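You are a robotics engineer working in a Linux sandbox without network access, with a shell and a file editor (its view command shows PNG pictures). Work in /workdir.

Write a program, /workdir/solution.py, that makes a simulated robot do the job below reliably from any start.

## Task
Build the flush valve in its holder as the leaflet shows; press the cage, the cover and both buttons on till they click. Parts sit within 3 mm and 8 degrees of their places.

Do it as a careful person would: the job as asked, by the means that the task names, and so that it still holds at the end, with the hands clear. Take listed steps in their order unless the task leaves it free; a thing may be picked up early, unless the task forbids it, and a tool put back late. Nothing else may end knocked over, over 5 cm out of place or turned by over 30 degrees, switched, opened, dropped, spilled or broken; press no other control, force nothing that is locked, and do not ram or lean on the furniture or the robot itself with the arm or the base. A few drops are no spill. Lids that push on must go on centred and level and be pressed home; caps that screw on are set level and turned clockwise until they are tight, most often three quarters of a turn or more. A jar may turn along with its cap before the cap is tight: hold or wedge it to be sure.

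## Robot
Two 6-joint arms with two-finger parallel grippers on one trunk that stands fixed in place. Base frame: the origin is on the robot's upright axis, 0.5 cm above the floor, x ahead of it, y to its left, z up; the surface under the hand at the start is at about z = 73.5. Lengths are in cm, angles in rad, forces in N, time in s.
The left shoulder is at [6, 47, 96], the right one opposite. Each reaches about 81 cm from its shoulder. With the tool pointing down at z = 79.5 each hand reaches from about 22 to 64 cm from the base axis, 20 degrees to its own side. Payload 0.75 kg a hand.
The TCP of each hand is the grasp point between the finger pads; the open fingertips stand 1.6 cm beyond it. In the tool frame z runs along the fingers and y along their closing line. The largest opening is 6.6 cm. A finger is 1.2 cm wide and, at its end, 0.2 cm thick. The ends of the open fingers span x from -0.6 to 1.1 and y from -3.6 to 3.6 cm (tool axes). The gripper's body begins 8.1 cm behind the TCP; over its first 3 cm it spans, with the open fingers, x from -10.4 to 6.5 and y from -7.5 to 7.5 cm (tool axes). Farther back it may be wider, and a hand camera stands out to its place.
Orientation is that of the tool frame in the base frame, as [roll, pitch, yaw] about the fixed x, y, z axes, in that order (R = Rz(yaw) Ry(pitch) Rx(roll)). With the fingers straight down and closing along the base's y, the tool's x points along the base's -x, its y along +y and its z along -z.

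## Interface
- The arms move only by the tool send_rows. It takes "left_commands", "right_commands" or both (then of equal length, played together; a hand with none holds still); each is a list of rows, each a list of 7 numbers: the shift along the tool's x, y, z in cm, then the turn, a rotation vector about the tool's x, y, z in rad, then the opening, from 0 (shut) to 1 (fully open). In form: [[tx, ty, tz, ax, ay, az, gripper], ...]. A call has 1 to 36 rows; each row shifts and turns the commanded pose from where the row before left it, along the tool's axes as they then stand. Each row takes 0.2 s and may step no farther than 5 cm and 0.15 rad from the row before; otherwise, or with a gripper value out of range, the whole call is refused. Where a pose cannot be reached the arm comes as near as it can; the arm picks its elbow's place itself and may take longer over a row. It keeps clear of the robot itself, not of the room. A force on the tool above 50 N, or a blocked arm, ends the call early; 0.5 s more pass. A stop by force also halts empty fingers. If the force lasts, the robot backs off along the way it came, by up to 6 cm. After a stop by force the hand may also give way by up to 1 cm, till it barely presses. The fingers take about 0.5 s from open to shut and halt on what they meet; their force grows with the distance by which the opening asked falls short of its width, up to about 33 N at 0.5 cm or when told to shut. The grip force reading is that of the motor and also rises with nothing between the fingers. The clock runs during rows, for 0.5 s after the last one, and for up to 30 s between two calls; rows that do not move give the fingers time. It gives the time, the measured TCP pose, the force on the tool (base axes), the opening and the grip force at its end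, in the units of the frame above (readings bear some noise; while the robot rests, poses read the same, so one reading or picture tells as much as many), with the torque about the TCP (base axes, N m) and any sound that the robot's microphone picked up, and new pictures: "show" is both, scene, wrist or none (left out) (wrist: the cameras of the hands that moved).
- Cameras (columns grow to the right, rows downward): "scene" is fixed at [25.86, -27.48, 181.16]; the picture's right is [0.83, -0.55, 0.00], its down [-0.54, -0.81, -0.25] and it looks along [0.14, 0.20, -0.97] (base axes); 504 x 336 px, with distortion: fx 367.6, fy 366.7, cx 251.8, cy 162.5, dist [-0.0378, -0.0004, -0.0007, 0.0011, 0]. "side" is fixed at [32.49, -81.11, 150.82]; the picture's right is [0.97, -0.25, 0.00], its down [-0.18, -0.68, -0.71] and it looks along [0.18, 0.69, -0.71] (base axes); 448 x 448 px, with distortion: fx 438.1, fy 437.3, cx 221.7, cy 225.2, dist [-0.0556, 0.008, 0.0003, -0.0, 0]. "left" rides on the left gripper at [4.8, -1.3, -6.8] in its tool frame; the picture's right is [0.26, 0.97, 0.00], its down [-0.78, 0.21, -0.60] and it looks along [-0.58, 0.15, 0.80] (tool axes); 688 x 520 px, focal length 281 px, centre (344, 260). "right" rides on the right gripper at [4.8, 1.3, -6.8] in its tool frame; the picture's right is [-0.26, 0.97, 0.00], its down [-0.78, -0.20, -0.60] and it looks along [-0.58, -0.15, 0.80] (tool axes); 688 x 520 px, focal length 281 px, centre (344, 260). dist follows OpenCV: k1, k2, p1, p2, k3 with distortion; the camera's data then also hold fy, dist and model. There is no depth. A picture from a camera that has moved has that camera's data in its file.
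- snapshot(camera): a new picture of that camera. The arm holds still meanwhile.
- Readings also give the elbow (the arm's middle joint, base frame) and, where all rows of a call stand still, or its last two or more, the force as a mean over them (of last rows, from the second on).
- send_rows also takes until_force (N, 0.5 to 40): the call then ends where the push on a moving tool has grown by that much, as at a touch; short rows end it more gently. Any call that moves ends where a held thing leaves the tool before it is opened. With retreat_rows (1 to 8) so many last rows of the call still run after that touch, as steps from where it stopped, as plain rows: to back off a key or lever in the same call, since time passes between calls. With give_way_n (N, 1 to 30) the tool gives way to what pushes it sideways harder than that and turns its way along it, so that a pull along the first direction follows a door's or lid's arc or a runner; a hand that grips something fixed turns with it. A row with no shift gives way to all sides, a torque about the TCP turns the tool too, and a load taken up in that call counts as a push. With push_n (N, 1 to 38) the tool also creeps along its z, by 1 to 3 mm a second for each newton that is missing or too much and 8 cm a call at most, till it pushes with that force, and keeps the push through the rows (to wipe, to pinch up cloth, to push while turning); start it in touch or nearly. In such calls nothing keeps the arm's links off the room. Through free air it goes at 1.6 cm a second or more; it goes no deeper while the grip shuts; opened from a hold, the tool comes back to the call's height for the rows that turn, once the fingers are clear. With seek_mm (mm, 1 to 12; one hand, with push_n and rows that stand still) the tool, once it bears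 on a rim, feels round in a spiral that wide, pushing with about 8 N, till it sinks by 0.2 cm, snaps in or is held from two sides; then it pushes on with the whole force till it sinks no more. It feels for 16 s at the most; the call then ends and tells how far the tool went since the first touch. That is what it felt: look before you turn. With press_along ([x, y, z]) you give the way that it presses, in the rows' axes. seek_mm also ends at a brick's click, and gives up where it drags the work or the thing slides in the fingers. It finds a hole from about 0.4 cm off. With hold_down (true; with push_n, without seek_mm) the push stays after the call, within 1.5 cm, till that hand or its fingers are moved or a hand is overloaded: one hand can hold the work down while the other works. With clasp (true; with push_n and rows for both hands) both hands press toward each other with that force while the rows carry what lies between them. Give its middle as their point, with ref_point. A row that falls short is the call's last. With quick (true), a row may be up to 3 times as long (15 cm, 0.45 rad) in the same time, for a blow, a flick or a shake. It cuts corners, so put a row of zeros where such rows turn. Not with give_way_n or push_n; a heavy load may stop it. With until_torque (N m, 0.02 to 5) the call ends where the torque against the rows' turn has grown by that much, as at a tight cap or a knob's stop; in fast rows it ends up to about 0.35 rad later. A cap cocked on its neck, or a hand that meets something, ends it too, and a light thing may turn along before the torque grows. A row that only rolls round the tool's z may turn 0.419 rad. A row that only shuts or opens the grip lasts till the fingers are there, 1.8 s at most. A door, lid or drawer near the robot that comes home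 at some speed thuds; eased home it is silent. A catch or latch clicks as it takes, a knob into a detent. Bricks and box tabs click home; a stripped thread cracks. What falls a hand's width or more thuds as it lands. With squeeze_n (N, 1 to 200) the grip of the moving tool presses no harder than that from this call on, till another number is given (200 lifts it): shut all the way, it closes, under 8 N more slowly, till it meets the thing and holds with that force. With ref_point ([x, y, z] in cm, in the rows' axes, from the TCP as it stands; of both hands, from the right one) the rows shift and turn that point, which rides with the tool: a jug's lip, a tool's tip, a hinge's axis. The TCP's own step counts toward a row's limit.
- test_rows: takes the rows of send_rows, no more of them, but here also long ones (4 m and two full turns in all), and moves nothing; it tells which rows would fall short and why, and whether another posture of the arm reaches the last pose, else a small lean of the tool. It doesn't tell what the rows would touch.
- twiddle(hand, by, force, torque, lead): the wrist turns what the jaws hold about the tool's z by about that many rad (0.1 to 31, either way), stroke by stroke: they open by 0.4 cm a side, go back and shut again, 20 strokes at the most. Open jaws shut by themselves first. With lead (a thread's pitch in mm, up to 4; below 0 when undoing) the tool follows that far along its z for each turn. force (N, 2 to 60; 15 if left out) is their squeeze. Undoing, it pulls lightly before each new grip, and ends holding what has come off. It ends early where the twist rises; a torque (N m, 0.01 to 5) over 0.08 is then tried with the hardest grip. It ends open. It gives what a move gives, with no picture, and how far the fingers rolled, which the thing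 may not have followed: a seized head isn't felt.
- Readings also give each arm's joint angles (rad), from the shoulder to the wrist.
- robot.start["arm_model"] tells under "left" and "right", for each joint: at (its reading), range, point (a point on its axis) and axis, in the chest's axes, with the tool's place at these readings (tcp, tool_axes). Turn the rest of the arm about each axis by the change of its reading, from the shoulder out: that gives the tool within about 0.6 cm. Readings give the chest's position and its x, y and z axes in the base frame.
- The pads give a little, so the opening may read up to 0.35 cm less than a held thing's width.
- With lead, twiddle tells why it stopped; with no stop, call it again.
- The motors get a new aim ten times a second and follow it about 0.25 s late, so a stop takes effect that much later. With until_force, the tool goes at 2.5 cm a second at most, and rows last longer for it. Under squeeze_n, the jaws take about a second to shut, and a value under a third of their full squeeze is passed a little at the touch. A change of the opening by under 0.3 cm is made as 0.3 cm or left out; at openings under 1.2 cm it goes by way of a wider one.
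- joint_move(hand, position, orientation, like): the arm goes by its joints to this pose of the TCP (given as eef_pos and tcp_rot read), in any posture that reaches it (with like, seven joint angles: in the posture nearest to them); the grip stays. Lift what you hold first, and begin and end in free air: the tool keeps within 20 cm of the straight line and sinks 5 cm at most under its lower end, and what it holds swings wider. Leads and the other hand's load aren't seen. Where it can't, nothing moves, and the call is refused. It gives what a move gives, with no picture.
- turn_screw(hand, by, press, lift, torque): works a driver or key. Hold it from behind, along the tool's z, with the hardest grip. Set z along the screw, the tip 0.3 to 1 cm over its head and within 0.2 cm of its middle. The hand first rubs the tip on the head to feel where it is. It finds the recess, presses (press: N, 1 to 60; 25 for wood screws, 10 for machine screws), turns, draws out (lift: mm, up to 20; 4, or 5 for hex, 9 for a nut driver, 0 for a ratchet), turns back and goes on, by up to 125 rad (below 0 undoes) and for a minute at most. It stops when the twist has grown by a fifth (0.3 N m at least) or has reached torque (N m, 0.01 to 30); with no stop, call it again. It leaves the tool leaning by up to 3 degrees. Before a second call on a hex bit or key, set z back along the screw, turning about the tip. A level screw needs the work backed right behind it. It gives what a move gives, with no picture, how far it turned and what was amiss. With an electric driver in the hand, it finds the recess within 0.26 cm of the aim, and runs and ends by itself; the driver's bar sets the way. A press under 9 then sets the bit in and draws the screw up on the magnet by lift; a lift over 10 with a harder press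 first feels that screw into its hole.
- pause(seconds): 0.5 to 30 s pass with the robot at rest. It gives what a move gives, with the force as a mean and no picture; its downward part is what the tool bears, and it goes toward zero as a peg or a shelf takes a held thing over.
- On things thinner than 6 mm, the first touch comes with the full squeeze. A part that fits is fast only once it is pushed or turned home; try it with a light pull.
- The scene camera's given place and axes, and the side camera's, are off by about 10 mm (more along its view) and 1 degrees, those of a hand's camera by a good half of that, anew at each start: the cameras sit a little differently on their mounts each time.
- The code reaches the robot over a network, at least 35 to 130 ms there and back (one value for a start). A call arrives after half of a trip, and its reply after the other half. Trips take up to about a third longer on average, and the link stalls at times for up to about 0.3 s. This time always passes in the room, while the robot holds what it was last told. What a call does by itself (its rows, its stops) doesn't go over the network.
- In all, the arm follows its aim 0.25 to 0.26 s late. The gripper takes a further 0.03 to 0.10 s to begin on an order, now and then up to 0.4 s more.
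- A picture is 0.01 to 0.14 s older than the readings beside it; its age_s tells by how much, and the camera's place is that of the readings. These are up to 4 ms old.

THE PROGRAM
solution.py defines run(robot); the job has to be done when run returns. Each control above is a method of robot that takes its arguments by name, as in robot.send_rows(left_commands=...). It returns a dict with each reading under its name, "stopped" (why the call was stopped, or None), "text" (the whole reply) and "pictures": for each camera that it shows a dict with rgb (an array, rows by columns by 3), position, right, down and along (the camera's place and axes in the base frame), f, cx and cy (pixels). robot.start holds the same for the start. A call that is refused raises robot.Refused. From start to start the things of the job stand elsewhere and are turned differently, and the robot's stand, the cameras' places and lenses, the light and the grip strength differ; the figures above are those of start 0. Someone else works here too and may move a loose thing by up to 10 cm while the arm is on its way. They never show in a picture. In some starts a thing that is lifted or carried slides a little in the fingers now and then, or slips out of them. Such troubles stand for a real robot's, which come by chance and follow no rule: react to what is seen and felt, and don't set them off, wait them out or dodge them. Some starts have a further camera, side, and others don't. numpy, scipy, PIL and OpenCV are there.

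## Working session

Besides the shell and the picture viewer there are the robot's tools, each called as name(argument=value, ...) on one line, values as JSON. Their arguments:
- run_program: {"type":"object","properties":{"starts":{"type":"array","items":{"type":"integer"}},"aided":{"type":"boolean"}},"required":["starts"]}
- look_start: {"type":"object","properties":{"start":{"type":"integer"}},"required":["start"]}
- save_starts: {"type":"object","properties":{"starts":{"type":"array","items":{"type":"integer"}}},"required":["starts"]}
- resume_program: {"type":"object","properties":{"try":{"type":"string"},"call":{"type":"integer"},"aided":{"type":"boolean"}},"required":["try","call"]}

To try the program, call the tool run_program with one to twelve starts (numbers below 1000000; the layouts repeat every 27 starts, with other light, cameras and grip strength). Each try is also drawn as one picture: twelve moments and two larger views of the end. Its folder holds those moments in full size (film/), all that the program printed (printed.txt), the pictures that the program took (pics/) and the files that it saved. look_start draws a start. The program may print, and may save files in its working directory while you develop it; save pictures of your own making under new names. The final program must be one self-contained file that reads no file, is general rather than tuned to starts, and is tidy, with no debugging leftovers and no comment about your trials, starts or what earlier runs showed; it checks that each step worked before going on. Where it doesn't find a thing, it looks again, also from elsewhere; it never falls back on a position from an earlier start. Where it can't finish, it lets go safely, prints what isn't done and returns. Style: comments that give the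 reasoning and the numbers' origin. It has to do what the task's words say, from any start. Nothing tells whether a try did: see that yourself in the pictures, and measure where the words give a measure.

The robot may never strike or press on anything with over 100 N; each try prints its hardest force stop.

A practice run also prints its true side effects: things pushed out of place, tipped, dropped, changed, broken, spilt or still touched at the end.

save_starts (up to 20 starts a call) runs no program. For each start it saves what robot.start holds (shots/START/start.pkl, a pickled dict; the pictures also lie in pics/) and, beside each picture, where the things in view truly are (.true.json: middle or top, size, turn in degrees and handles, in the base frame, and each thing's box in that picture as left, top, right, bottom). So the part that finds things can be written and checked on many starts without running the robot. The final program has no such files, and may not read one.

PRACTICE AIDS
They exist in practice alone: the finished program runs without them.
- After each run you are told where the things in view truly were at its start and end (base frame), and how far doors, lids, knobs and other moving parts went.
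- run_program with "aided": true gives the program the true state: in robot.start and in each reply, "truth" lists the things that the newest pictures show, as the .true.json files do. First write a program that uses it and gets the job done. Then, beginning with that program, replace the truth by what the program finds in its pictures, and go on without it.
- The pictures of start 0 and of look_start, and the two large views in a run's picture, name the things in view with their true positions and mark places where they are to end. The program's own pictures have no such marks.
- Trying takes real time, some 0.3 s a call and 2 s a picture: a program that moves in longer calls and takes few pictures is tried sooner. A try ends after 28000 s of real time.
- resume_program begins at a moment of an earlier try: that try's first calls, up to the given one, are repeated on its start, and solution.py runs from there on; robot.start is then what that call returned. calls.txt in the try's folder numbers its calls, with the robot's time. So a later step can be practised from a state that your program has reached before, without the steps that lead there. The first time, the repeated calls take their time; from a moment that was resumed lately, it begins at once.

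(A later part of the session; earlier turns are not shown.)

```bash
cd /workdir && ls && ls runs | tail -30 && wc -l src/*.py && cat src/l_job.py
```

```text
bak
dev
pics
runs
shots
solution.py
src
start0
028_start217
028_start222
029_start198
029_start200
029_start201
029_start216
029_start218
029_start219
029_start220
029_start221
030_start223
030_start224
030_start225
030_start226
030_start227
030_start228
030_start229
030_start243
030_start244
030_start245
030_start246
030_start249
031_start224
031_start226
031_start229
031_start243
031_start246
031_start247
031_start248
031_start250
   128 src/a_math.py
   167 src/b_shape.py
   203 src/c_view.py
   118 src/d_robot.py
   166 src/e_parts.py
   149 src/f_world.py
   356 src/g_sight.py
   306 src/h_plan.py
   232 src/i_arm.py
    82 src/j_scout.py
   240 src/k_fit.py
   295 src/l_job.py
  2442 total
from k_fit import *  #DEV


# ---------------------------------------------------------------------------
# The job: fetch, fit, check; after a setback, look afresh and go on.
# ---------------------------------------------------------------------------
class Lost(Exception):
    """The job can't go on."""


class Job:
    def __init__(self, robot):
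        self.robot, self.world = robot, World()
        self.planner = Planner(self.world)
        self.arms = {}
        for side in SHOULDER:
            self.arms[side] = Arm(robot, self.planner, self.arms, side)
        self.scout = Scout(self.world, self.planner, self.arms)
        self.fitted = set()
        self.penalties = collections.defaultdict(lambda: np.zeros((len(SHOULDER), *TILTS.shape)))

    def sits_right(self, part, leeway=1):
        """The task allows 3 mm and 8 degrees; a little of that is kept for the measurement."""
        if self.world.parent[part.name] != part.carrier or part.clicks and part.name not in self.world.clicked:
            return False
        error = misfit(self.world, part)
        return length(error[:3]) < 0.27 * leeway and length(error[3:]) < 7 * DEG * leeway

    def wants_push(self, part):
        """Whether a hard, tight part stands square in its last lead-in."""
        if not part.top or self.world.parent[part.name] != part.carrier:
            return False
        error, entry = misfit(self.world, part), part.entries[-1] * self.world.scale
        return length(error[:2]) < 0.2 and error[2] < entry - 0.25 and length(error[3:]) < 6 * DEG

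    def shun(self, part, move):
        """Makes a grip that failed, and those like it, dearer for the next plan."""
        unlike = np.hypot(wrap(AZIMUTHS - AZIMUTHS[move.grip]) / 2, wrap(TILTS - TILTS[move.grip])) / (12 * DEG)
        self.penalties[part][list(SHOULDER).index(move.side)] += np.exp(-unlike ** 2)

    def approach(self, part):
        """Plans a grip and brings the open hand before the part, until a close look agrees with the plan."""
        world, planner = self.world, self.planner
        for _ in range(6):
            if not self.scout.find({part.name}):
                self.seek_on_valve(part)
                raise Lost("it is nowhere to be seen") if part.name in world.missing else Setback("it is on the valve")
            move = planner.next_move(part, place_of(world, part), self.penalties[part])
            if move is None:
                for arm, T in self.scout.closer(world.pose(part.name)[:3, 3], 20):
                    arm.move_to(T)
                    arm.look(search=True).confirm(part)
                raise Setback("no grip reaches it")
            arm, before = self.arms[move.side], world.pose(part.name)
            arm.opening = planner.opening(part.half_widths[move.grip]) / WIDEST
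            if not arm.try_move(backed_off(before @ planner.grips(part)[move.grip], 1.2)):
                # Either end of the way may be the tight one.
                self.shun(part, move)
                arm.back_off(0.5)
                raise Setback("the way to it is blocked")
            arm.look(search=True).confirm(part)
            change = offset(before, part.turned_like(world.pose(part.name), before))
            if part.name not in world.missing and length(change * (1, 1, 1, 5, 5, 5)) < 1.2:
                return arm, move
            note("moved", part.name in world.missing, change)  #DEV
        raise Setback("it doesn't show clearly")

    def pick(self, arm, part, grip):
        world = self.world
        hold, width = self.planner.grips(part)[grip], 2 * part.half_widths[grip] * world.scale
        start = world.pose(part.name)

        def target():
            tool = part.turned_like(world.pose(part.name), start) @ hold
            return raised(tool, max(0.15 - lowest(tool, hand_shapes(arm.gap)[0].corners).min(), 0))

        arm.slide(backed_off(target(), 0.45), 1.5)
        arm.settle(backed_off(target(), 0.4), within=0.2)
        arm.slide(target(), 0.6)
        if arm.look().fits[part.name].merit < 0.4:
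            arm.sight.confirm(part)
        if part.name in world.missing or length(offset(arm.pose, target())) > 1:
            arm.back_off()
            raise Setback("it isn't between the fingers")
        arm.settle(target(), within=0.12)
        # 200 lifts the limit. Rubber is held lightly, so that it stays round; a wide disc folds at about 8 N.
        arm.shut(200 if not part.rubber else 10 if width < 3 else 3)
        note("gap", arm.gap, "expected", width, arm.reply[arm.side + "_gripper_force"])  #DEV
        # The pads give by up to 3.5 mm. A box that is taken askew turns toward the pads.
        if not (1.0 if part.askew[grip] else width - 0.5) < arm.gap < width + 0.3:
            arm.set_gap(width + SPARE)
            arm.back_off()
            world.missing.add(part.name)
            raise Setback("the fingers missed it")
        # Closing has brought it to the middle between the pads, and square to them.
        held = inverse(arm.pose) @ part.turned_like(world.pose(part.name), start)
        point = apply(held @ hold, PAD)
        across = held[:3, :3] @ hold[:3, 1] if part.boxy else unit((0, 1, 0) - held[1, 2] * held[:3, 2])
        held = frame((0, -point[1], 0)) @ about(point, swing(across, (0, 1, 0))) @ held
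        world.put(part.name, held, np.zeros((6, 6)), arm.side)
        world.handled.add(part.name)

    def set_down(self, arm, part, T=None):
        """Puts a held part on the table, at the pose T or wherever it is left most upright."""
        world = self.world
        T = self.planner.refuge(arm.side, part) if T is None else T
        if T is None:
            raise Setback("there is no room to put it down")
        arm.move_to(raised(T, 4) @ inverse(world.value[part.name]))
        arm.check_hold(0.1, 2 * DEG)
        tool = part.turned_like(T, world.pose(part.name)) @ inverse(world.value[part.name])
        arm.slide(raised(tool, 0.7))
        arm.settle(raised(tool, 0.5), within=0.2)
        arm.slide(raised(tool, -0.1), 0.3, push=1)
        arm.let_go(None)
        if min(length(rest[2] - R[2]) for rest in part.rests for R in T[:3, :3] @ rot_z(part.spins)) > 0.15:
            # It was let go leaning, and has tipped onto one face or another.
            return self.write_off(part.name)
        T = part.resting(T[:3, :3], apply(T, part.shape.middle * world.scale), world.scale)
        world.put(part.name, T, world.footing(part, T, 0.4, 6 * DEG))

    def write_off(self, name):
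        self.world.hand_over(name, None)
        self.world.missing.add(name)
        self.world.clicked.discard(name)

    def spot_on_valve(self, part):
        """Looks for a part that was let go over its place; it may have slid down, tipped or fallen off."""
        world, name = self.world, part.name
        last, entry = world.value[name], part.entries[0] * world.scale
        T = inverse(world.pose(part.carrier)) @ part.turned_like(place_of(world, part), world.pose(name))
        doubt = spread((0.08, 0.08, 0.2), (2 * DEG, 2 * DEG, 3 * DEG))
        world.put(name, last, doubt, part.carrier)
        jostle(world)
        sights = [arm.look() for arm in self.arms.values()]
        slid = [last, *(T @ frame(np.outer(np.arange(0, entry + 0.4, 0.4), UP)))]
        tipped = [T @ frame(entry * UP, turn(rot_z(azimuth * DEG)[0] * tilt * DEG))
                  for tilt in (12, 24, 36) for azimuth in range(0, 360, 30)]
        merit = max(sight.fits[name].merit for sight in sights)
        for poses, doubt in ((slid, 4 * doubt), (tipped, spread(0.5, 7 * DEG))):
            if merit < 0.6 or poses is slid and not self.sits_right(part):
                fits = [[s.guess(name, P, doubt, s.solids({name}), part.carrier) for s in sights] for P in poses]
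                merits = np.array([[fit.merit for fit in pair] for pair in fits])
                note("choose", merits.max(1) * 10)  #DEV
                # The clearer view counts double. Without a click, the part has most likely stayed where it was.
                scores = merits.sum(1) + merits.max(1)
                scores[0] += 0.25 * (poses is slid and name not in world.clicked)
                k, best = scores.argmax(), merits[scores.argmax()].argmax()
                if poses is slid or merits[k, best] > merit:
                    merit = merits[k, best]
                    world.put(name, poses[k] @ nudge(fits[k][best].step), doubt, part.carrier)
                    for sight in (sights[best], sights[1 - best]):
                        sight.follow(name)
        check_spin(world, part, sights)
        note("placed", np.array([s.fits[name].merit * 10 for s in sights]), misfit(world, part) / np.repeat([.1, DEG], 3))  #DEV
        if merit < (0.4 if name in world.clicked else 0.5):
            self.write_off(name)

    def watch(self, point):
        """Turns both hands' cameras on a point of the valve; gives the arms that got there."""
        arms = []
        for arm in self.arms.values():
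            post = self.planner.vantage(arm.side, point, BESIDE_FINGERS, (20, 24), (30, 20, 40))
            arm.opening = 1.0
            if post is not None and arm.try_move(post, margin=4):
                arms.append(arm)
        return arms

    def seek_on_valve(self, part):
        place = place_of(self.world, part)
        self.watch(apply(place, part.shape.middle))
        self.world.put(part.name, inverse(self.world.pose(part.carrier)) @ place, np.zeros((6, 6)), part.carrier)
        self.world.missing.discard(part.name)
        self.spot_on_valve(part)

    def press(self, part):
        move = self.planner.next_press(part, self.penalties[part.from_above])
        if move is None:
            raise Setback("no hand reaches its top")
        # Should another press be needed, it comes from another side.
        self.shun(part.from_above, move)
        Fitting(self.arms[move.side], part, move).run_from_above()
        self.spot_on_valve(part)

    def advance(self, part):
        """Takes a part once, and fits it or sets it down for a better grip."""
        arm, move = self.approach(part)
        try:
            self.pick(arm, part, move.grip)
        except Setback:
            self.shun(part, move)
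            raise
        if not move.threaded:
            arm.slide(raised(arm.pose, 3.5))
        arm.check_hold(0.12, 3 * DEG)
        if not move.final:
            return self.set_down(arm, part, move.end)
        Fitting(arm, part, move).run()
        arm.let_go(part.carrier)
        self.spot_on_valve(part)

    def recover(self):
        """Empties both hands: what is on its way in stays there, anything else goes back on the table."""
        world = self.world
        for arm in self.arms.values():
            if arm.held:
                part = PARTS[arm.held]
                error = misfit(world, part)
                astray, above = length(error[:2]), error[2] > part.entries[0] * world.scale - part.bite + 0.15
                if arm.gripping and (astray > OVER_PLACE or above):
                    with contextlib.suppress(Blocked):
                        arm.slide(raised(arm.pose, 2))
                    self.set_down(arm, part)
                elif astray < 3 * OVER_PLACE:    # A hand that slips off a part skids on by some centimetres.
                    arm.let_go(part.carrier)
                    self.spot_on_valve(part)
                else:
                    arm.let_go(None)
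                    self.write_off(part.name)

    def complete(self, part):
        """Works on one part until it sits right; tells whether it does."""
        self.world.in_work = part.name
        self.fitted.discard(part.name)
        note("==", part.name)  #DEV
        pressing = False
        for tries_left in range(16, -1, -1):
            try:
                self.recover()
                if self.sits_right(part):
                    self.fitted.add(part.name)
                    return True
                if part.clicks and self.sits_right(part, leeway=2):
                    # What has clicked is locked, and must not be forced.
                    print(f"{part.name}: it seems to have locked a little off its place")
                    return True
                # If pressing it from above doesn't help, it is taken and squared up again.
                pressing = not pressing and self.wants_push(part)
                if tries_left:
                    (self.press if pressing else self.advance)(part)
            except Lost as reason:
                print(f"{part.name}: {reason}")
                return False
            except Exception as setback:    # Whatever the trouble, a fresh look is the way on.
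                print(f"{part.name}: {setback}")
                if not isinstance(setback, Setback): note(traceback.format_exc())  #DEV
                note("SETBACK", part.name, setback)  #DEV
        return False

    def inspect(self, parts):
        """A last look from either side at parts that are still in the open and may have been nudged."""
        world = self.world
        for part in parts:
            world.loosen(part.name, spread(0.05, DEG))
        sights = [arm.look() for arm in self.watch(world.pose("cover")[:3, 3])]
        for name in (part.name for part in parts):
            fits = [sight.fits[name] for sight in sights if sight.fits[name].amount > 40]
            note("inspect", name, np.array([fit.merit * 10 for fit in fits]), misfit(world, PARTS[name]) / np.repeat([.1, DEG], 3))  #DEV
            if fits and max(fit.support for fit in fits) < 0.3:
                self.write_off(name)

    def build(self, steps):
        self.scout.survey(self.robot.start)
        self.scout.find(set(PARTS))
        if "holder" in self.world.missing:
            raise Lost("the holder is nowhere to be seen")
        if all(self.complete(part) for part in steps):
            # The funnel and the buttons are the only parts that nothing holds down.
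            self.inspect(steps[-3:])
            for part in steps[-3:]:
                self.complete(part)

    def finish(self):
        """Puts down whatever is held and draws both hands back; one may first have to make room for another."""
        steps = [self.recover] + [arm.park for arm in self.arms.values()]
        for _ in range(3):
            done = 0
            for step in steps:
                    step()
                    done += 1
            if done == len(steps):
                return


def run(robot):
    job, steps = Job(robot), list(PARTS.values())[1:]
    try:
        job.build(steps)
    except Exception as reason:    # The hands must be emptied and drawn back whatever went wrong.
        print(f"Stopped: {reason}")
    finally:
        job.finish()
    left = [part.name for part in steps if part.name not in job.fitted]
    print("Not fitted: " + ", ".join(left) if left else "The valve is built.")
```

```bash
cd /workdir && cat src/k_fit.py
```

```text
from j_scout import *  #DEV


# ---------------------------------------------------------------------------
# Putting one held part in its place, with the other hand's camera watching.
# ---------------------------------------------------------------------------
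def place_of(world, part):
    """Where a part belongs, going by where its host has come to sit."""
    T = world.pose(part.host) @ frame(part.place * world.scale)
    if part.host == "cage":
        # The cage has no direction of its own.
        T = T @ frame(R=rot_z(yaw_of(inverse(T) @ world.pose("seat"))))
    return T


def misfit(world, part):
    """Shift and turn from a part's place to where it is."""
    T = world.pose(part.name)
    return offset(part.turned_like(place_of(world, part), T), T)


def jostle(world):
    """The seat only lies on its gasket, so a touch may shift and rock it with all that it carries."""
    if world.parent["seat"] == "holder":
        A = adjoint(frame(2.2 * UP))
        world.loosen("seat", A @ spread((0.05, 0.05, 0.01), 0.5 * DEG) @ A.T)


def check_spin(world, part, sights):
    """Makes sure of how a part in a hand or on the valve is turned round its axis."""
    name, parent, doubt = part.name, world.parent[part.name], spread(0.05, (DEG, DEG, 5 * DEG))
    poses = [world.value[name], *(world.value[name] @ part.false_spins)]
    merits = np.array([sum(s.guess(name, P, doubt, s.solids({name}), parent).merit for s in sights) for P in poses])
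    # The right turn leads the wrong ones by 0.1 or more.
    if merits.max() > merits[0] + 0.06:
        note("spun", name, 15 * merits.argmax(), merits[0], merits.max())  #DEV
        world.put(name, poses[merits.argmax()], doubt, parent)
        for sight in sights:
            sight.follow(name)


class Fitting:
    def __init__(self, arm, part, move):
        self.arm, self.watcher, self.part, self.move, self.world = arm, arm.other, part, move, arm.world
        self.entries = np.array(part.entries) * self.world.scale
        # Below these heights it is sure to be in each lead-in.
        self.insides = np.maximum(self.entries - part.bite, 0.25)
        self.planned_hold = inverse(arm.planner.grips(part)[move.grip])
        self.take_aim()

    def take_aim(self, guide=None):
        """Fixes the goal on the holder, so that it doesn't follow a host that the hand pushes aside."""
        world = self.world
        goal = self.part.turned_like(place_of(world, self.part), self.move.end)
        self.nose = self.part.nose * world.scale * bool(guide)
        if guide:
            top = apply(inverse(goal) @ world.pose(guide), SHAPES[guide].height * world.scale * UP)
            goal = goal @ frame((top - self.nose) * (1, 1, 0))
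        self.goal = inverse(world.pose("holder")) @ goal

    @property
    def error(self):
        """Shift of the part's nose and turn of the part, from the goal."""
        T = self.world.pose(self.part.name)
        goal = self.part.turned_like(self.world.pose("holder") @ self.goal, T)
        return offset(goal @ frame(self.nose), T @ frame(self.nose))

    @property
    def height(self):
        return self.error[2]

    @property
    def clicked(self):
        return self.part.clicks and self.part.name in self.world.clicked

    @property
    def led(self):
        """Tight rubber leans as it is pushed; a hand that leant along would only cock it more."""
        return self.part.rubber and self.part.tight and self.height < self.insides[0]

    def tool_for(self, height):
        world, part = self.world, self.part
        hold = world.value[part.name]
        if self.led:
            hold = about(apply(hold, part.shape.middle), self.planned_hold[:3, :3] @ hold[:3, :3].T) @ hold
        return world.pose("holder") @ self.goal @ frame(height * UP) @ inverse(hold)

    def look(self, shift=0.12, angle=2.5 * DEG, spin=False):
        """Both cameras see how the part sits in the hand, given about how far it may have slid and pivoted."""
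        arm = self.arm
        e0 = self.error  #DEV
        clear = [arm.check_hold(shift, angle), self.part.name in self.watcher.look().seen]
        # Rubber bends in the grip, and then matches its model less well.
        if not any(clear) and not self.part.rubber:
            raise Setback("it doesn't show clearly in the hand")
        if spin:
            check_spin(self.world, self.part, (arm.sight, self.watcher.sight))
        note("error", *(e / np.repeat([.1, DEG], 3) for e in (e0, self.error)))  #DEV
        pivoted = length(offset(self.planned_hold, self.world.value[self.part.name])[3:])
        room = hand_shapes(arm.gap)[2].distance(self.tool_for(0.8)[None], arm.planner.obstacles())[0]
        if pivoted > (8 if room < 0 and not self.led else 25) * DEG:
            raise Setback("it has turned too far in the fingers")

    def ease_and_look(self):
        self.arm.slide(self.arm.pose, push=0)
        jostle(self.world)
        self.look()

    def square(self, within):
        return length(self.error[:2]) < within and length(self.error[3:]) < 5 * DEG

    def bring(self, hold):
        """Brings the watcher to its post and, unless it is on its way in already, the part over its place."""
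        part, arm, watcher = self.part, self.arm, self.watcher
        entry, end = self.entries[0], self.move.end
        busy = [raised(end, h) @ inverse(hold) for h in (entry, 0, entry + 2.5, entry + 6.5)]
        focus = end[:3, 3] + UP * (0.6 * entry + 0.3 * part.shape.height)
        post = arm.planner.vantage(watcher.side, focus, UP, (16, 19, 22, 26, 31, 37), (30, 40, 20, 10),
                                   busy + [backed_off(busy[1])], apply(raised(end, entry), part.shape.skin[::3]))
        watcher.opening = 1.0
        early = post is not None and arm.planner.arm_gaps(watcher.side, watcher.joints_for(post)).min() > 6
        early = early and watcher.try_move(post)
        if not self.move.threaded:
            arm.move_to(busy[2], margin=3 if early else 10)
        if post is not None and not early:
            if arm.planner.arm_gaps(watcher.side, watcher.joints_for(post)).min() < 3:
                watcher.park()
            watcher.try_move(post)

    def sink(self, level, most, push=0, stride=0.8):
        """Lowers the part to a height or a click, pushing with up to most newtons. Gives the last push."""
        arm, astray = self.arm, length(self.error[:2]) + 0.3
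        for _ in range(50):
            before = self.height
            # Pushed hard onto a rim, a part makes the soft arm skid sideways.
            skids = push > 12 and length(self.error[:2]) > astray
            if before < level or self.clicked or skids:
                break
            step = np.clip(before - max(level - 0.15, -0.1), 0.15, stride)
            arm.slide(self.tool_for(before - step), 0.4, push=push)
            note("sink", round(push), self.error / np.repeat([.1, DEG], 3), arm.reply[arm.side + "_force"], arm.gap)  #DEV
            lag = step - (before - self.height)
            stuck = lag > 0.7 * step
            if stuck and push >= most:
                break
            # An arm that lags bears down with about 6 N a cm, but also sideways; so its lag is
            # turned into a straight push for the next step, and slow going is met with short steps.
            push = np.clip(push + 6 * (lag - 0.05) + 3 * stuck, 0, most)
            stride = np.clip(2 * (step - lag), 0.2, 0.8)
        return push

    def back_out(self, entry):
        self.arm.slide(raised(self.arm.pose, max(entry + 1.3 - self.height, 0.5)))
        jostle(self.world)

    def enter(self):
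        """Gets the part past its lead-ins. The arm scatters by a millimetre, so it may take some tries."""
        arm, failures = self.arm, 0
        while self.height > self.insides[-1] and not self.clicked:
            k = np.argmax(self.height > self.insides)
            entry, inside, guide = self.entries[k], self.insides[k], None if k else self.part.guide
            depth = max(entry - 0.52, 0.18)
            self.take_aim(guide)
            self.sink(entry + 1, 8)
            self.look(0.05, 1.5 * DEG, spin=failures > 0)
            self.take_aim(guide)
            nose = apply(self.world.value[self.part.name], self.nose)
            arm.settle(self.tool_for(min(entry + 0.35, self.height)), nose)
            self.sink(depth, 4)
            self.ease_and_look()
            # If it is stuck although centred, the fit is a tight one and wants a firm push.
            # Only rubber and catches need their full force right at the lead-in.
            if self.height > inside and self.square(0.1 + 0.02 * failures):
                firm = 14 + failures * (4 if self.part.rubber or self.part.clicks else 1)
                self.sink(depth - 0.05, min(firm, HARDEST_PUSH), push=6, stride=0.2)
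                self.ease_and_look()
            if self.height > inside and not self.clicked:
                failures += 1
                if failures > 7:
                    raise Setback("it doesn't go in")
                self.back_out(entry)

    def press_home(self, forces):
        """Presses in rounds, each harder, and looks between them: the part may have slid in the fingers."""
        part, arm = self.part, self.arm
        for most in forces:
            self.take_aim()
            hold = self.world.value[part.name]
            # Under a hard push the pads and the gasket give by up to 3 mm.
            push = self.sink(-0.35 if part.clicks else 0.12, most, stride=0.25 if part.tight else 0.8)
            if not part.clicks and self.height < 0.12:
                arm.slide(self.tool_for(self.height - 0.15), push=push + 3)
            self.ease_and_look()
            if self.clicked or not part.clicks and self.height < 0.17:
                return
            # Once the fingers slide on it, a harder push would only make them skid down its side.
            if part.top and offset(hold, self.world.value[part.name])[2] > 0.2:
                return
            if part.clicks and not self.square(0.15):
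                # Drawn back a little, a jammed part comes free and can be squared up.
                arm.slide(self.tool_for(self.height + 0.4), push=0)

    def run(self):
        self.bring(self.world.value[self.part.name])
        self.look(spin=True)
        if self.move.threaded and abs(self.error[5]) > 10 * DEG and not self.clicked:
            self.back_out(self.entries[0])
        self.enter()
        if self.move.threaded or self.part.tight and not self.part.rubber:
            self.press_home((20, 28, HARDEST_PUSH, HARDEST_PUSH))
        else:
            # A loose part that hangs is mostly just wedged by the hand, and drops home once it
            # is let go. Tight rubber stays where it is, and can then be taken with flat fingers.
            self.press_home((14 if self.part.tight else 10,))

    def run_from_above(self):
        """Presses the part home with the fingers on its top; this takes no friction, as a push by the grip does."""
        world, part, arm = self.world, self.part, self.arm

        def over_top():
            T = part.turned_like(world.pose(part.name), self.move.end)
            return T @ arm.planner.grips(part.from_above)[self.move.grip]

        arm.opening = 2 * part.from_above.half_widths[self.move.grip] * world.scale / WIDEST
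        arm.move_to(backed_off(over_top()))
        self.bring(inverse(over_top()) @ self.move.end)
        for height in (1, 0):
            arm.look()
            self.watcher.look()
            arm.slide(raised(over_top(), height), 0.6)
        arm.settle(over_top())
        arm.slide(raised(over_top(), -HOVER), 0.3, push=1)
        world.hand_over(part.name, arm.side)
        try:
            self.sink(-0.35 if part.clicks else -0.1, HARDEST_PUSH, push=3, stride=0.25)
            arm.slide(arm.pose, push=0)
        finally:
            world.hand_over(part.name, part.carrier)
        arm.slide(raised(arm.pose, 1), 0.6)
        arm.back_off(0.7)
```

```bash
cd /workdir && cat src/i_arm.py && cat runs/031_start229/printed.txt | tail -20 && grep -n "==" runs/031_start229/log.txt | tail
```

```text
from h_plan import *  #DEV


# ---------------------------------------------------------------------------
# Driving an arm. Its joints are soft and stick, so it is steered by joint.
# ---------------------------------------------------------------------------
# From moving the empty arm to and fro: a joint sags for each cm of its lever, and only
# turns once its aim leads by its friction, which also grows with the lever.
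SAG_PER_CM, FRICTION_PER_CM = 0.023 * DEG, 0.013 * DEG
FRICTION = np.array([0.28, 0.05, 0.1, 0.15, 0.08, 0.28]) * DEG


class Setback(Exception):
    """A step didn't work out; the part in question is tried again from a fresh look."""


class Blocked(Setback):
    """A move can't be made; nothing has moved."""


class Arm:
    def __init__(self, robot, planner, arms, side):
        self.robot, self.planner, self.arms, self.side = robot, planner, arms, side
        self.world = world = planner.world
        self.lost, self.opening, self.width, self.sight = False, 1.0, 0.0, None
        self.read(robot.start)
        self.forget_aim()
        self.mount = inverse(self.reading(robot.start, side)) @ Picture(robot.start["pictures"][side]).given
        # The description gives about 5 mm, more along the view, and half a degree.
        world.put(side + " camera", self.mount, spread((0.35, 0.35, 0.7), 0.4 * DEG), side)

    @property
    def q(self):
        return self.world.joints[self.side]

    @property
    def pose(self):
        return self.world.pose(self.side)

    @property
    def gap(self):
        return self.world.gap[self.side]

    @property
    def other(self):
        return self.arms[OTHER[self.side]]

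    @property
    def held(self):
        return next((name for name in PARTS if self.world.parent[name] == self.side), None)

    @property
    def gripping(self):
        """Whether the fingers are still about as far apart as when they shut on the part."""
        return not self.lost and self.gap > max(self.width - 0.6, 0.6 * self.width)

    @staticmethod
    def reading(reply, side):
        return frame(reply[side + "_eef_pos"], Rotation.from_euler("xyz", reply[side + "_tcp_rot"]).as_matrix())

    def read(self, reply):
        self.reply = reply
        if any(sound in str(reply.get("heard")) for sound in ("snap", "click")):
            self.world.clicked.add(self.world.in_work)
        for side, shoulder in SHOULDER.items():
            self.world.read_arm(side, joints_for(inverse(shoulder) @ self.reading(reply, side)),
                                reply[side + "_finger_gap"])

    def forget_aim(self):
        """Guesses the motors' aim from the joints; the next two trips through free air will correct it."""
        self.aim, self.unsure = self.q + SAG_PER_CM * levers(self.q), 2
        # lean: which way each joint bears against its friction (-1 to 1); drift: the lead left unexplained.
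        self.lean, self.drift = np.zeros(6), np.zeros(6)

    def play(self, aims, **options):
        """Sends one row for each set of joint aims."""
        aims = np.clip(aims, *AIM_RANGE)
        for first in range(0, len(aims), 36):
            poses = tool_at(np.vstack([self.aim, aims[first:first + 36]]))
            rows = [[*offset(A, B).tolist(), self.opening] for A, B in zip(poses, poses[1:])]
            self.read(self.robot.send_rows(**{self.side + "_commands": rows}, **options))
            self.aim = aims[first:first + 36][-1]
            if self.reply["stopped"] or "out of reach" in self.reply["text"]:
                self.forget_aim()
                self.lost |= "left the tool" in str(self.reply["stopped"])
                raise Setback(f"the {self.side} arm fell short ({self.reply['stopped'] or 'out of reach'})")

    def drive(self, path, pace):
        """Goes through joint aims at up to pace cm a row, easing in and out."""
        path = np.vstack([self.aim, path])
        knots = np.linspace(0, len(path) - 1, 4 * len(path))
        path = np.transpose([np.interp(knots, np.arange(len(path)), joint) for joint in path.T])
        poses = tool_at(path)
        steps = inverse(poses[:-1]) @ poses[1:]
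        # Effort is counted in rows; 0.12 rad keeps a row inside the limit of 0.15.
        effort = np.max([length(steps[:, :3, 3]) / pace, length(rotvec_of(steps[:, :3, :3])) / 0.12,
                         np.abs(np.diff(path, axis=0)).max(1) / 0.22], 0)
        effort = np.r_[0, np.cumsum(1e-6 + effort)]
        count = int(np.ceil(effort[-1] + min(effort[-1], 2)))
        speed = np.minimum(3, np.minimum(np.arange(count) + 1, count - np.arange(count)))
        marks = np.cumsum(speed) / speed.sum() * effort[-1]
        self.play(np.transpose([np.interp(marks, effort, joint) for joint in path.T]))

    def follow(self, path, pace, push=None, trip=False):
        """Brings the joints through these angles by aiming ahead of them.

        With push the tool is expected to touch something, and bears down with that many newtons.
        """
        path = np.vstack([self.q, path])
        sag, friction = SAG_PER_CM * levers(path), FRICTION + FRICTION_PER_CM * np.abs(levers(path))
        aims = path + sag + self.drift
        for k in range(1, len(path)):
            self.lean = np.clip(self.lean + 6 * (path[k] - path[k - 1]) / friction[k], -1, 1)
            aims[k] += self.lean * friction[k]
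        if push:
            aims -= push * (adjoint(frame(-PAD)) @ jacobian(self.q))[:3].T @ self.pose[2, :3] / STIFFNESS
        self.drive(aims[1:], pace)
        if push is None:
            lead = self.aim - self.q - sag[-1]
            felt = np.clip((lead - self.drift + 4 * (self.q - path[0])) / friction[-1], -1, 1)
            self.lean = np.where(np.ptp(path, axis=0) < DEG, felt, self.lean)
            unexplained = lead - self.lean * friction[-1]
            if trip and self.unsure:
                note("   aim", unexplained / DEG)  #DEV
                self.aim, self.drift, self.unsure = self.aim - unexplained, np.zeros(6), self.unsure - 1
            else:
                # Each move also has a scatter of its own, so only half of what is seen is put down to drift.
                # What amounts to over a centimetre is no drift but a touch, which must not grow into a push.
                drift = np.clip((self.drift + unexplained) / 2, -2.5 * DEG, 2.5 * DEG)
                self.drift = drift / max(length(jacobian(self.q)[:3] @ drift), 1)

    def joints_for(self, T):
        """The joints may go a little beyond the range that plans keep to, and stay as far out as they are."""
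        q, leeway = self.world.joints_for(self.side, T), np.array([5, 1, 12, 5, 8, 5]) * DEG
        if np.any((q < np.minimum(LOWEST - leeway, self.q - DEG)) | (q > np.maximum(HIGHEST + leeway, self.q + DEG))):
            raise Blocked(f"the {self.side} arm can't reach there")
        return q

    def slide(self, T, pace=1.0, push=None):
        """Moves the tool in a straight line."""
        here = self.pose
        way = offset(here, T)
        shares = np.linspace(0, 1, 2 + int(length(way[:3]) / 0.3))[1:]
        self.follow(self.joints_for(np.array([here @ nudge(s * way) for s in shares])), pace, push)

    def settle(self, T, point=PAD, within=0.1, tries=4):
        """Nudges the arm until a point of the tool frame is where the pose T puts it; height counts less."""
        for _ in range(tries):
            miss = apply(T, point) - apply(self.pose, point)
            if length(miss * (1, 1, 0.3)) < within:
                break
            # Going back up a little would only turn the shoulder's great friction round.
            self.slide(raised(T, -np.clip(miss[2], 0, 2 * within)), 3.0)
        note("   settle", _, miss * 10, offset(self.pose, T)[3:] / DEG, "drift", self.drift / DEG)  #DEV

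    def move_to(self, T, margin=10):
        """Goes through the air. The other arm, if idle, makes way when it is within margin of the goal."""
        q = self.joints_for(T)
        gaps = self.planner.arm_gaps(self.side, q)
        if margin and not self.other.held and (gaps.min() < 2.5 or gaps[-1] < margin):
            self.other.park()
        path = self.planner.way(self.side, q)
        if path is None:
            raise Blocked(f"the {self.side} arm's way is blocked")
        self.follow(path, 3.0 if self.held else 4.5, trip=True)

    def try_move(self, T, margin=10):
        """For moves that the job can do without; tells whether the arm went there."""
        try:
            self.move_to(T, margin)
        except Blocked:
            return False
        return True

    def park(self):
        """Draws the hand back high before its own shoulder."""
        self.move_to(frame(SHOULDER[self.side][:3, 3] * (1, 0.9, 0) + (24, 0, 28), leaning(0, 5 * DEG)), margin=0)

    def set_gap(self, gap, **options):
        self.opening = float(np.clip(gap / WIDEST, 0, 1))
        self.play(np.array([self.aim]), **options)

    def look(self, search=False, fingers=False):
        """Takes a picture and learns what it can from it."""
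        picture = Picture(self.robot.snapshot(camera=self.side)["pictures"][self.side])
        # The arm creeps on for a moment after a move; the picture's own place is the newest reading.
        tool = inverse(SHOULDER[self.side]) @ picture.given @ inverse(self.mount)
        self.world.read_arm(self.side, joints_for(tool), self.gap)
        self.sight = Sight(self.world, picture, self.side)
        self.sight.read(search, fingers)
        return self.sight

    def check_hold(self, shift, angle):
        """Sees how the held part sits; it may have slid between the pads and pivoted round their closing line.

        Gives False if it should be in plain view but can't be made out.
        """
        world, name = self.world, self.held
        if not self.gripping:
            raise Setback("it has left the fingers")
        before = world.value[name]
        A = adjoint(inverse(before) @ frame(PAD))
        world.loosen(name, A @ spread((shift, shift / 3, shift), (angle / 2, angle, angle / 2)) @ A.T)
        sight = self.look()
        # Where it is hidden from this camera, the other one has to tell.
        if sight.fits[name].merit < 0.45 and sight.fits[name].amount > 30:
            world.put(name, before, A @ spread((0.3, 0.05, 0.3), (2 * DEG, 12 * DEG, 2 * DEG)) @ A.T, self.side)
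            fit = sight.follow(name, [np.r_[A @ (x, 0, z, 0, pivot * DEG, 0), 0] for pivot in (0, -12, 12, -24, 24)
                                      for x, z in ((0, 0), (0, 0.6), (0.5, 0.2), (-0.5, 0.2))])
            note("refit in hand", fit.support, fit.surprise)  #DEV
            if fit.merit <= 0.4:
                return False
        change = offset(before, world.value[name]) / np.repeat([.1, DEG], 3)  #DEV
        if np.abs(change).max() > 1.2: note("in hand change", change, self.gap)  #DEV
        return True

    def shut(self, squeeze):
        self.set_gap(0, squeeze_n=squeeze)
        self.width, self.lost = self.gap, False

    def back_off(self, share=1.0):
        """Draws the hand up and back along the fingers; where the joints don't allow that, the shoulder lifts it."""
        try:
            self.slide(backed_off(self.pose, share), 1.2)
        except Blocked:
            self.follow(self.q - np.outer((1, 2, 3, 4), np.eye(6)[1]) * DEG, 1.2)

    def let_go(self, parent):
        """Opens the fingers and backs the hand away; the part rides on parent from now on."""
        self.world.hand_over(self.held, parent)
        self.set_gap(self.width + SPARE)
        self.back_off()
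big button: the fingers missed it
big button: it is nowhere to be seen
Not fitted: big button, small button
687 sim 1030.60 real 2457.62 pictures 260
90:84 == seat
128:127 == seal
176:177 == tube
213:215 == green float
248:252 == blue float
279:288 == cage
407:422 == pipe
446:460 == cover
502:522 == funnel
530:555 == big button
```

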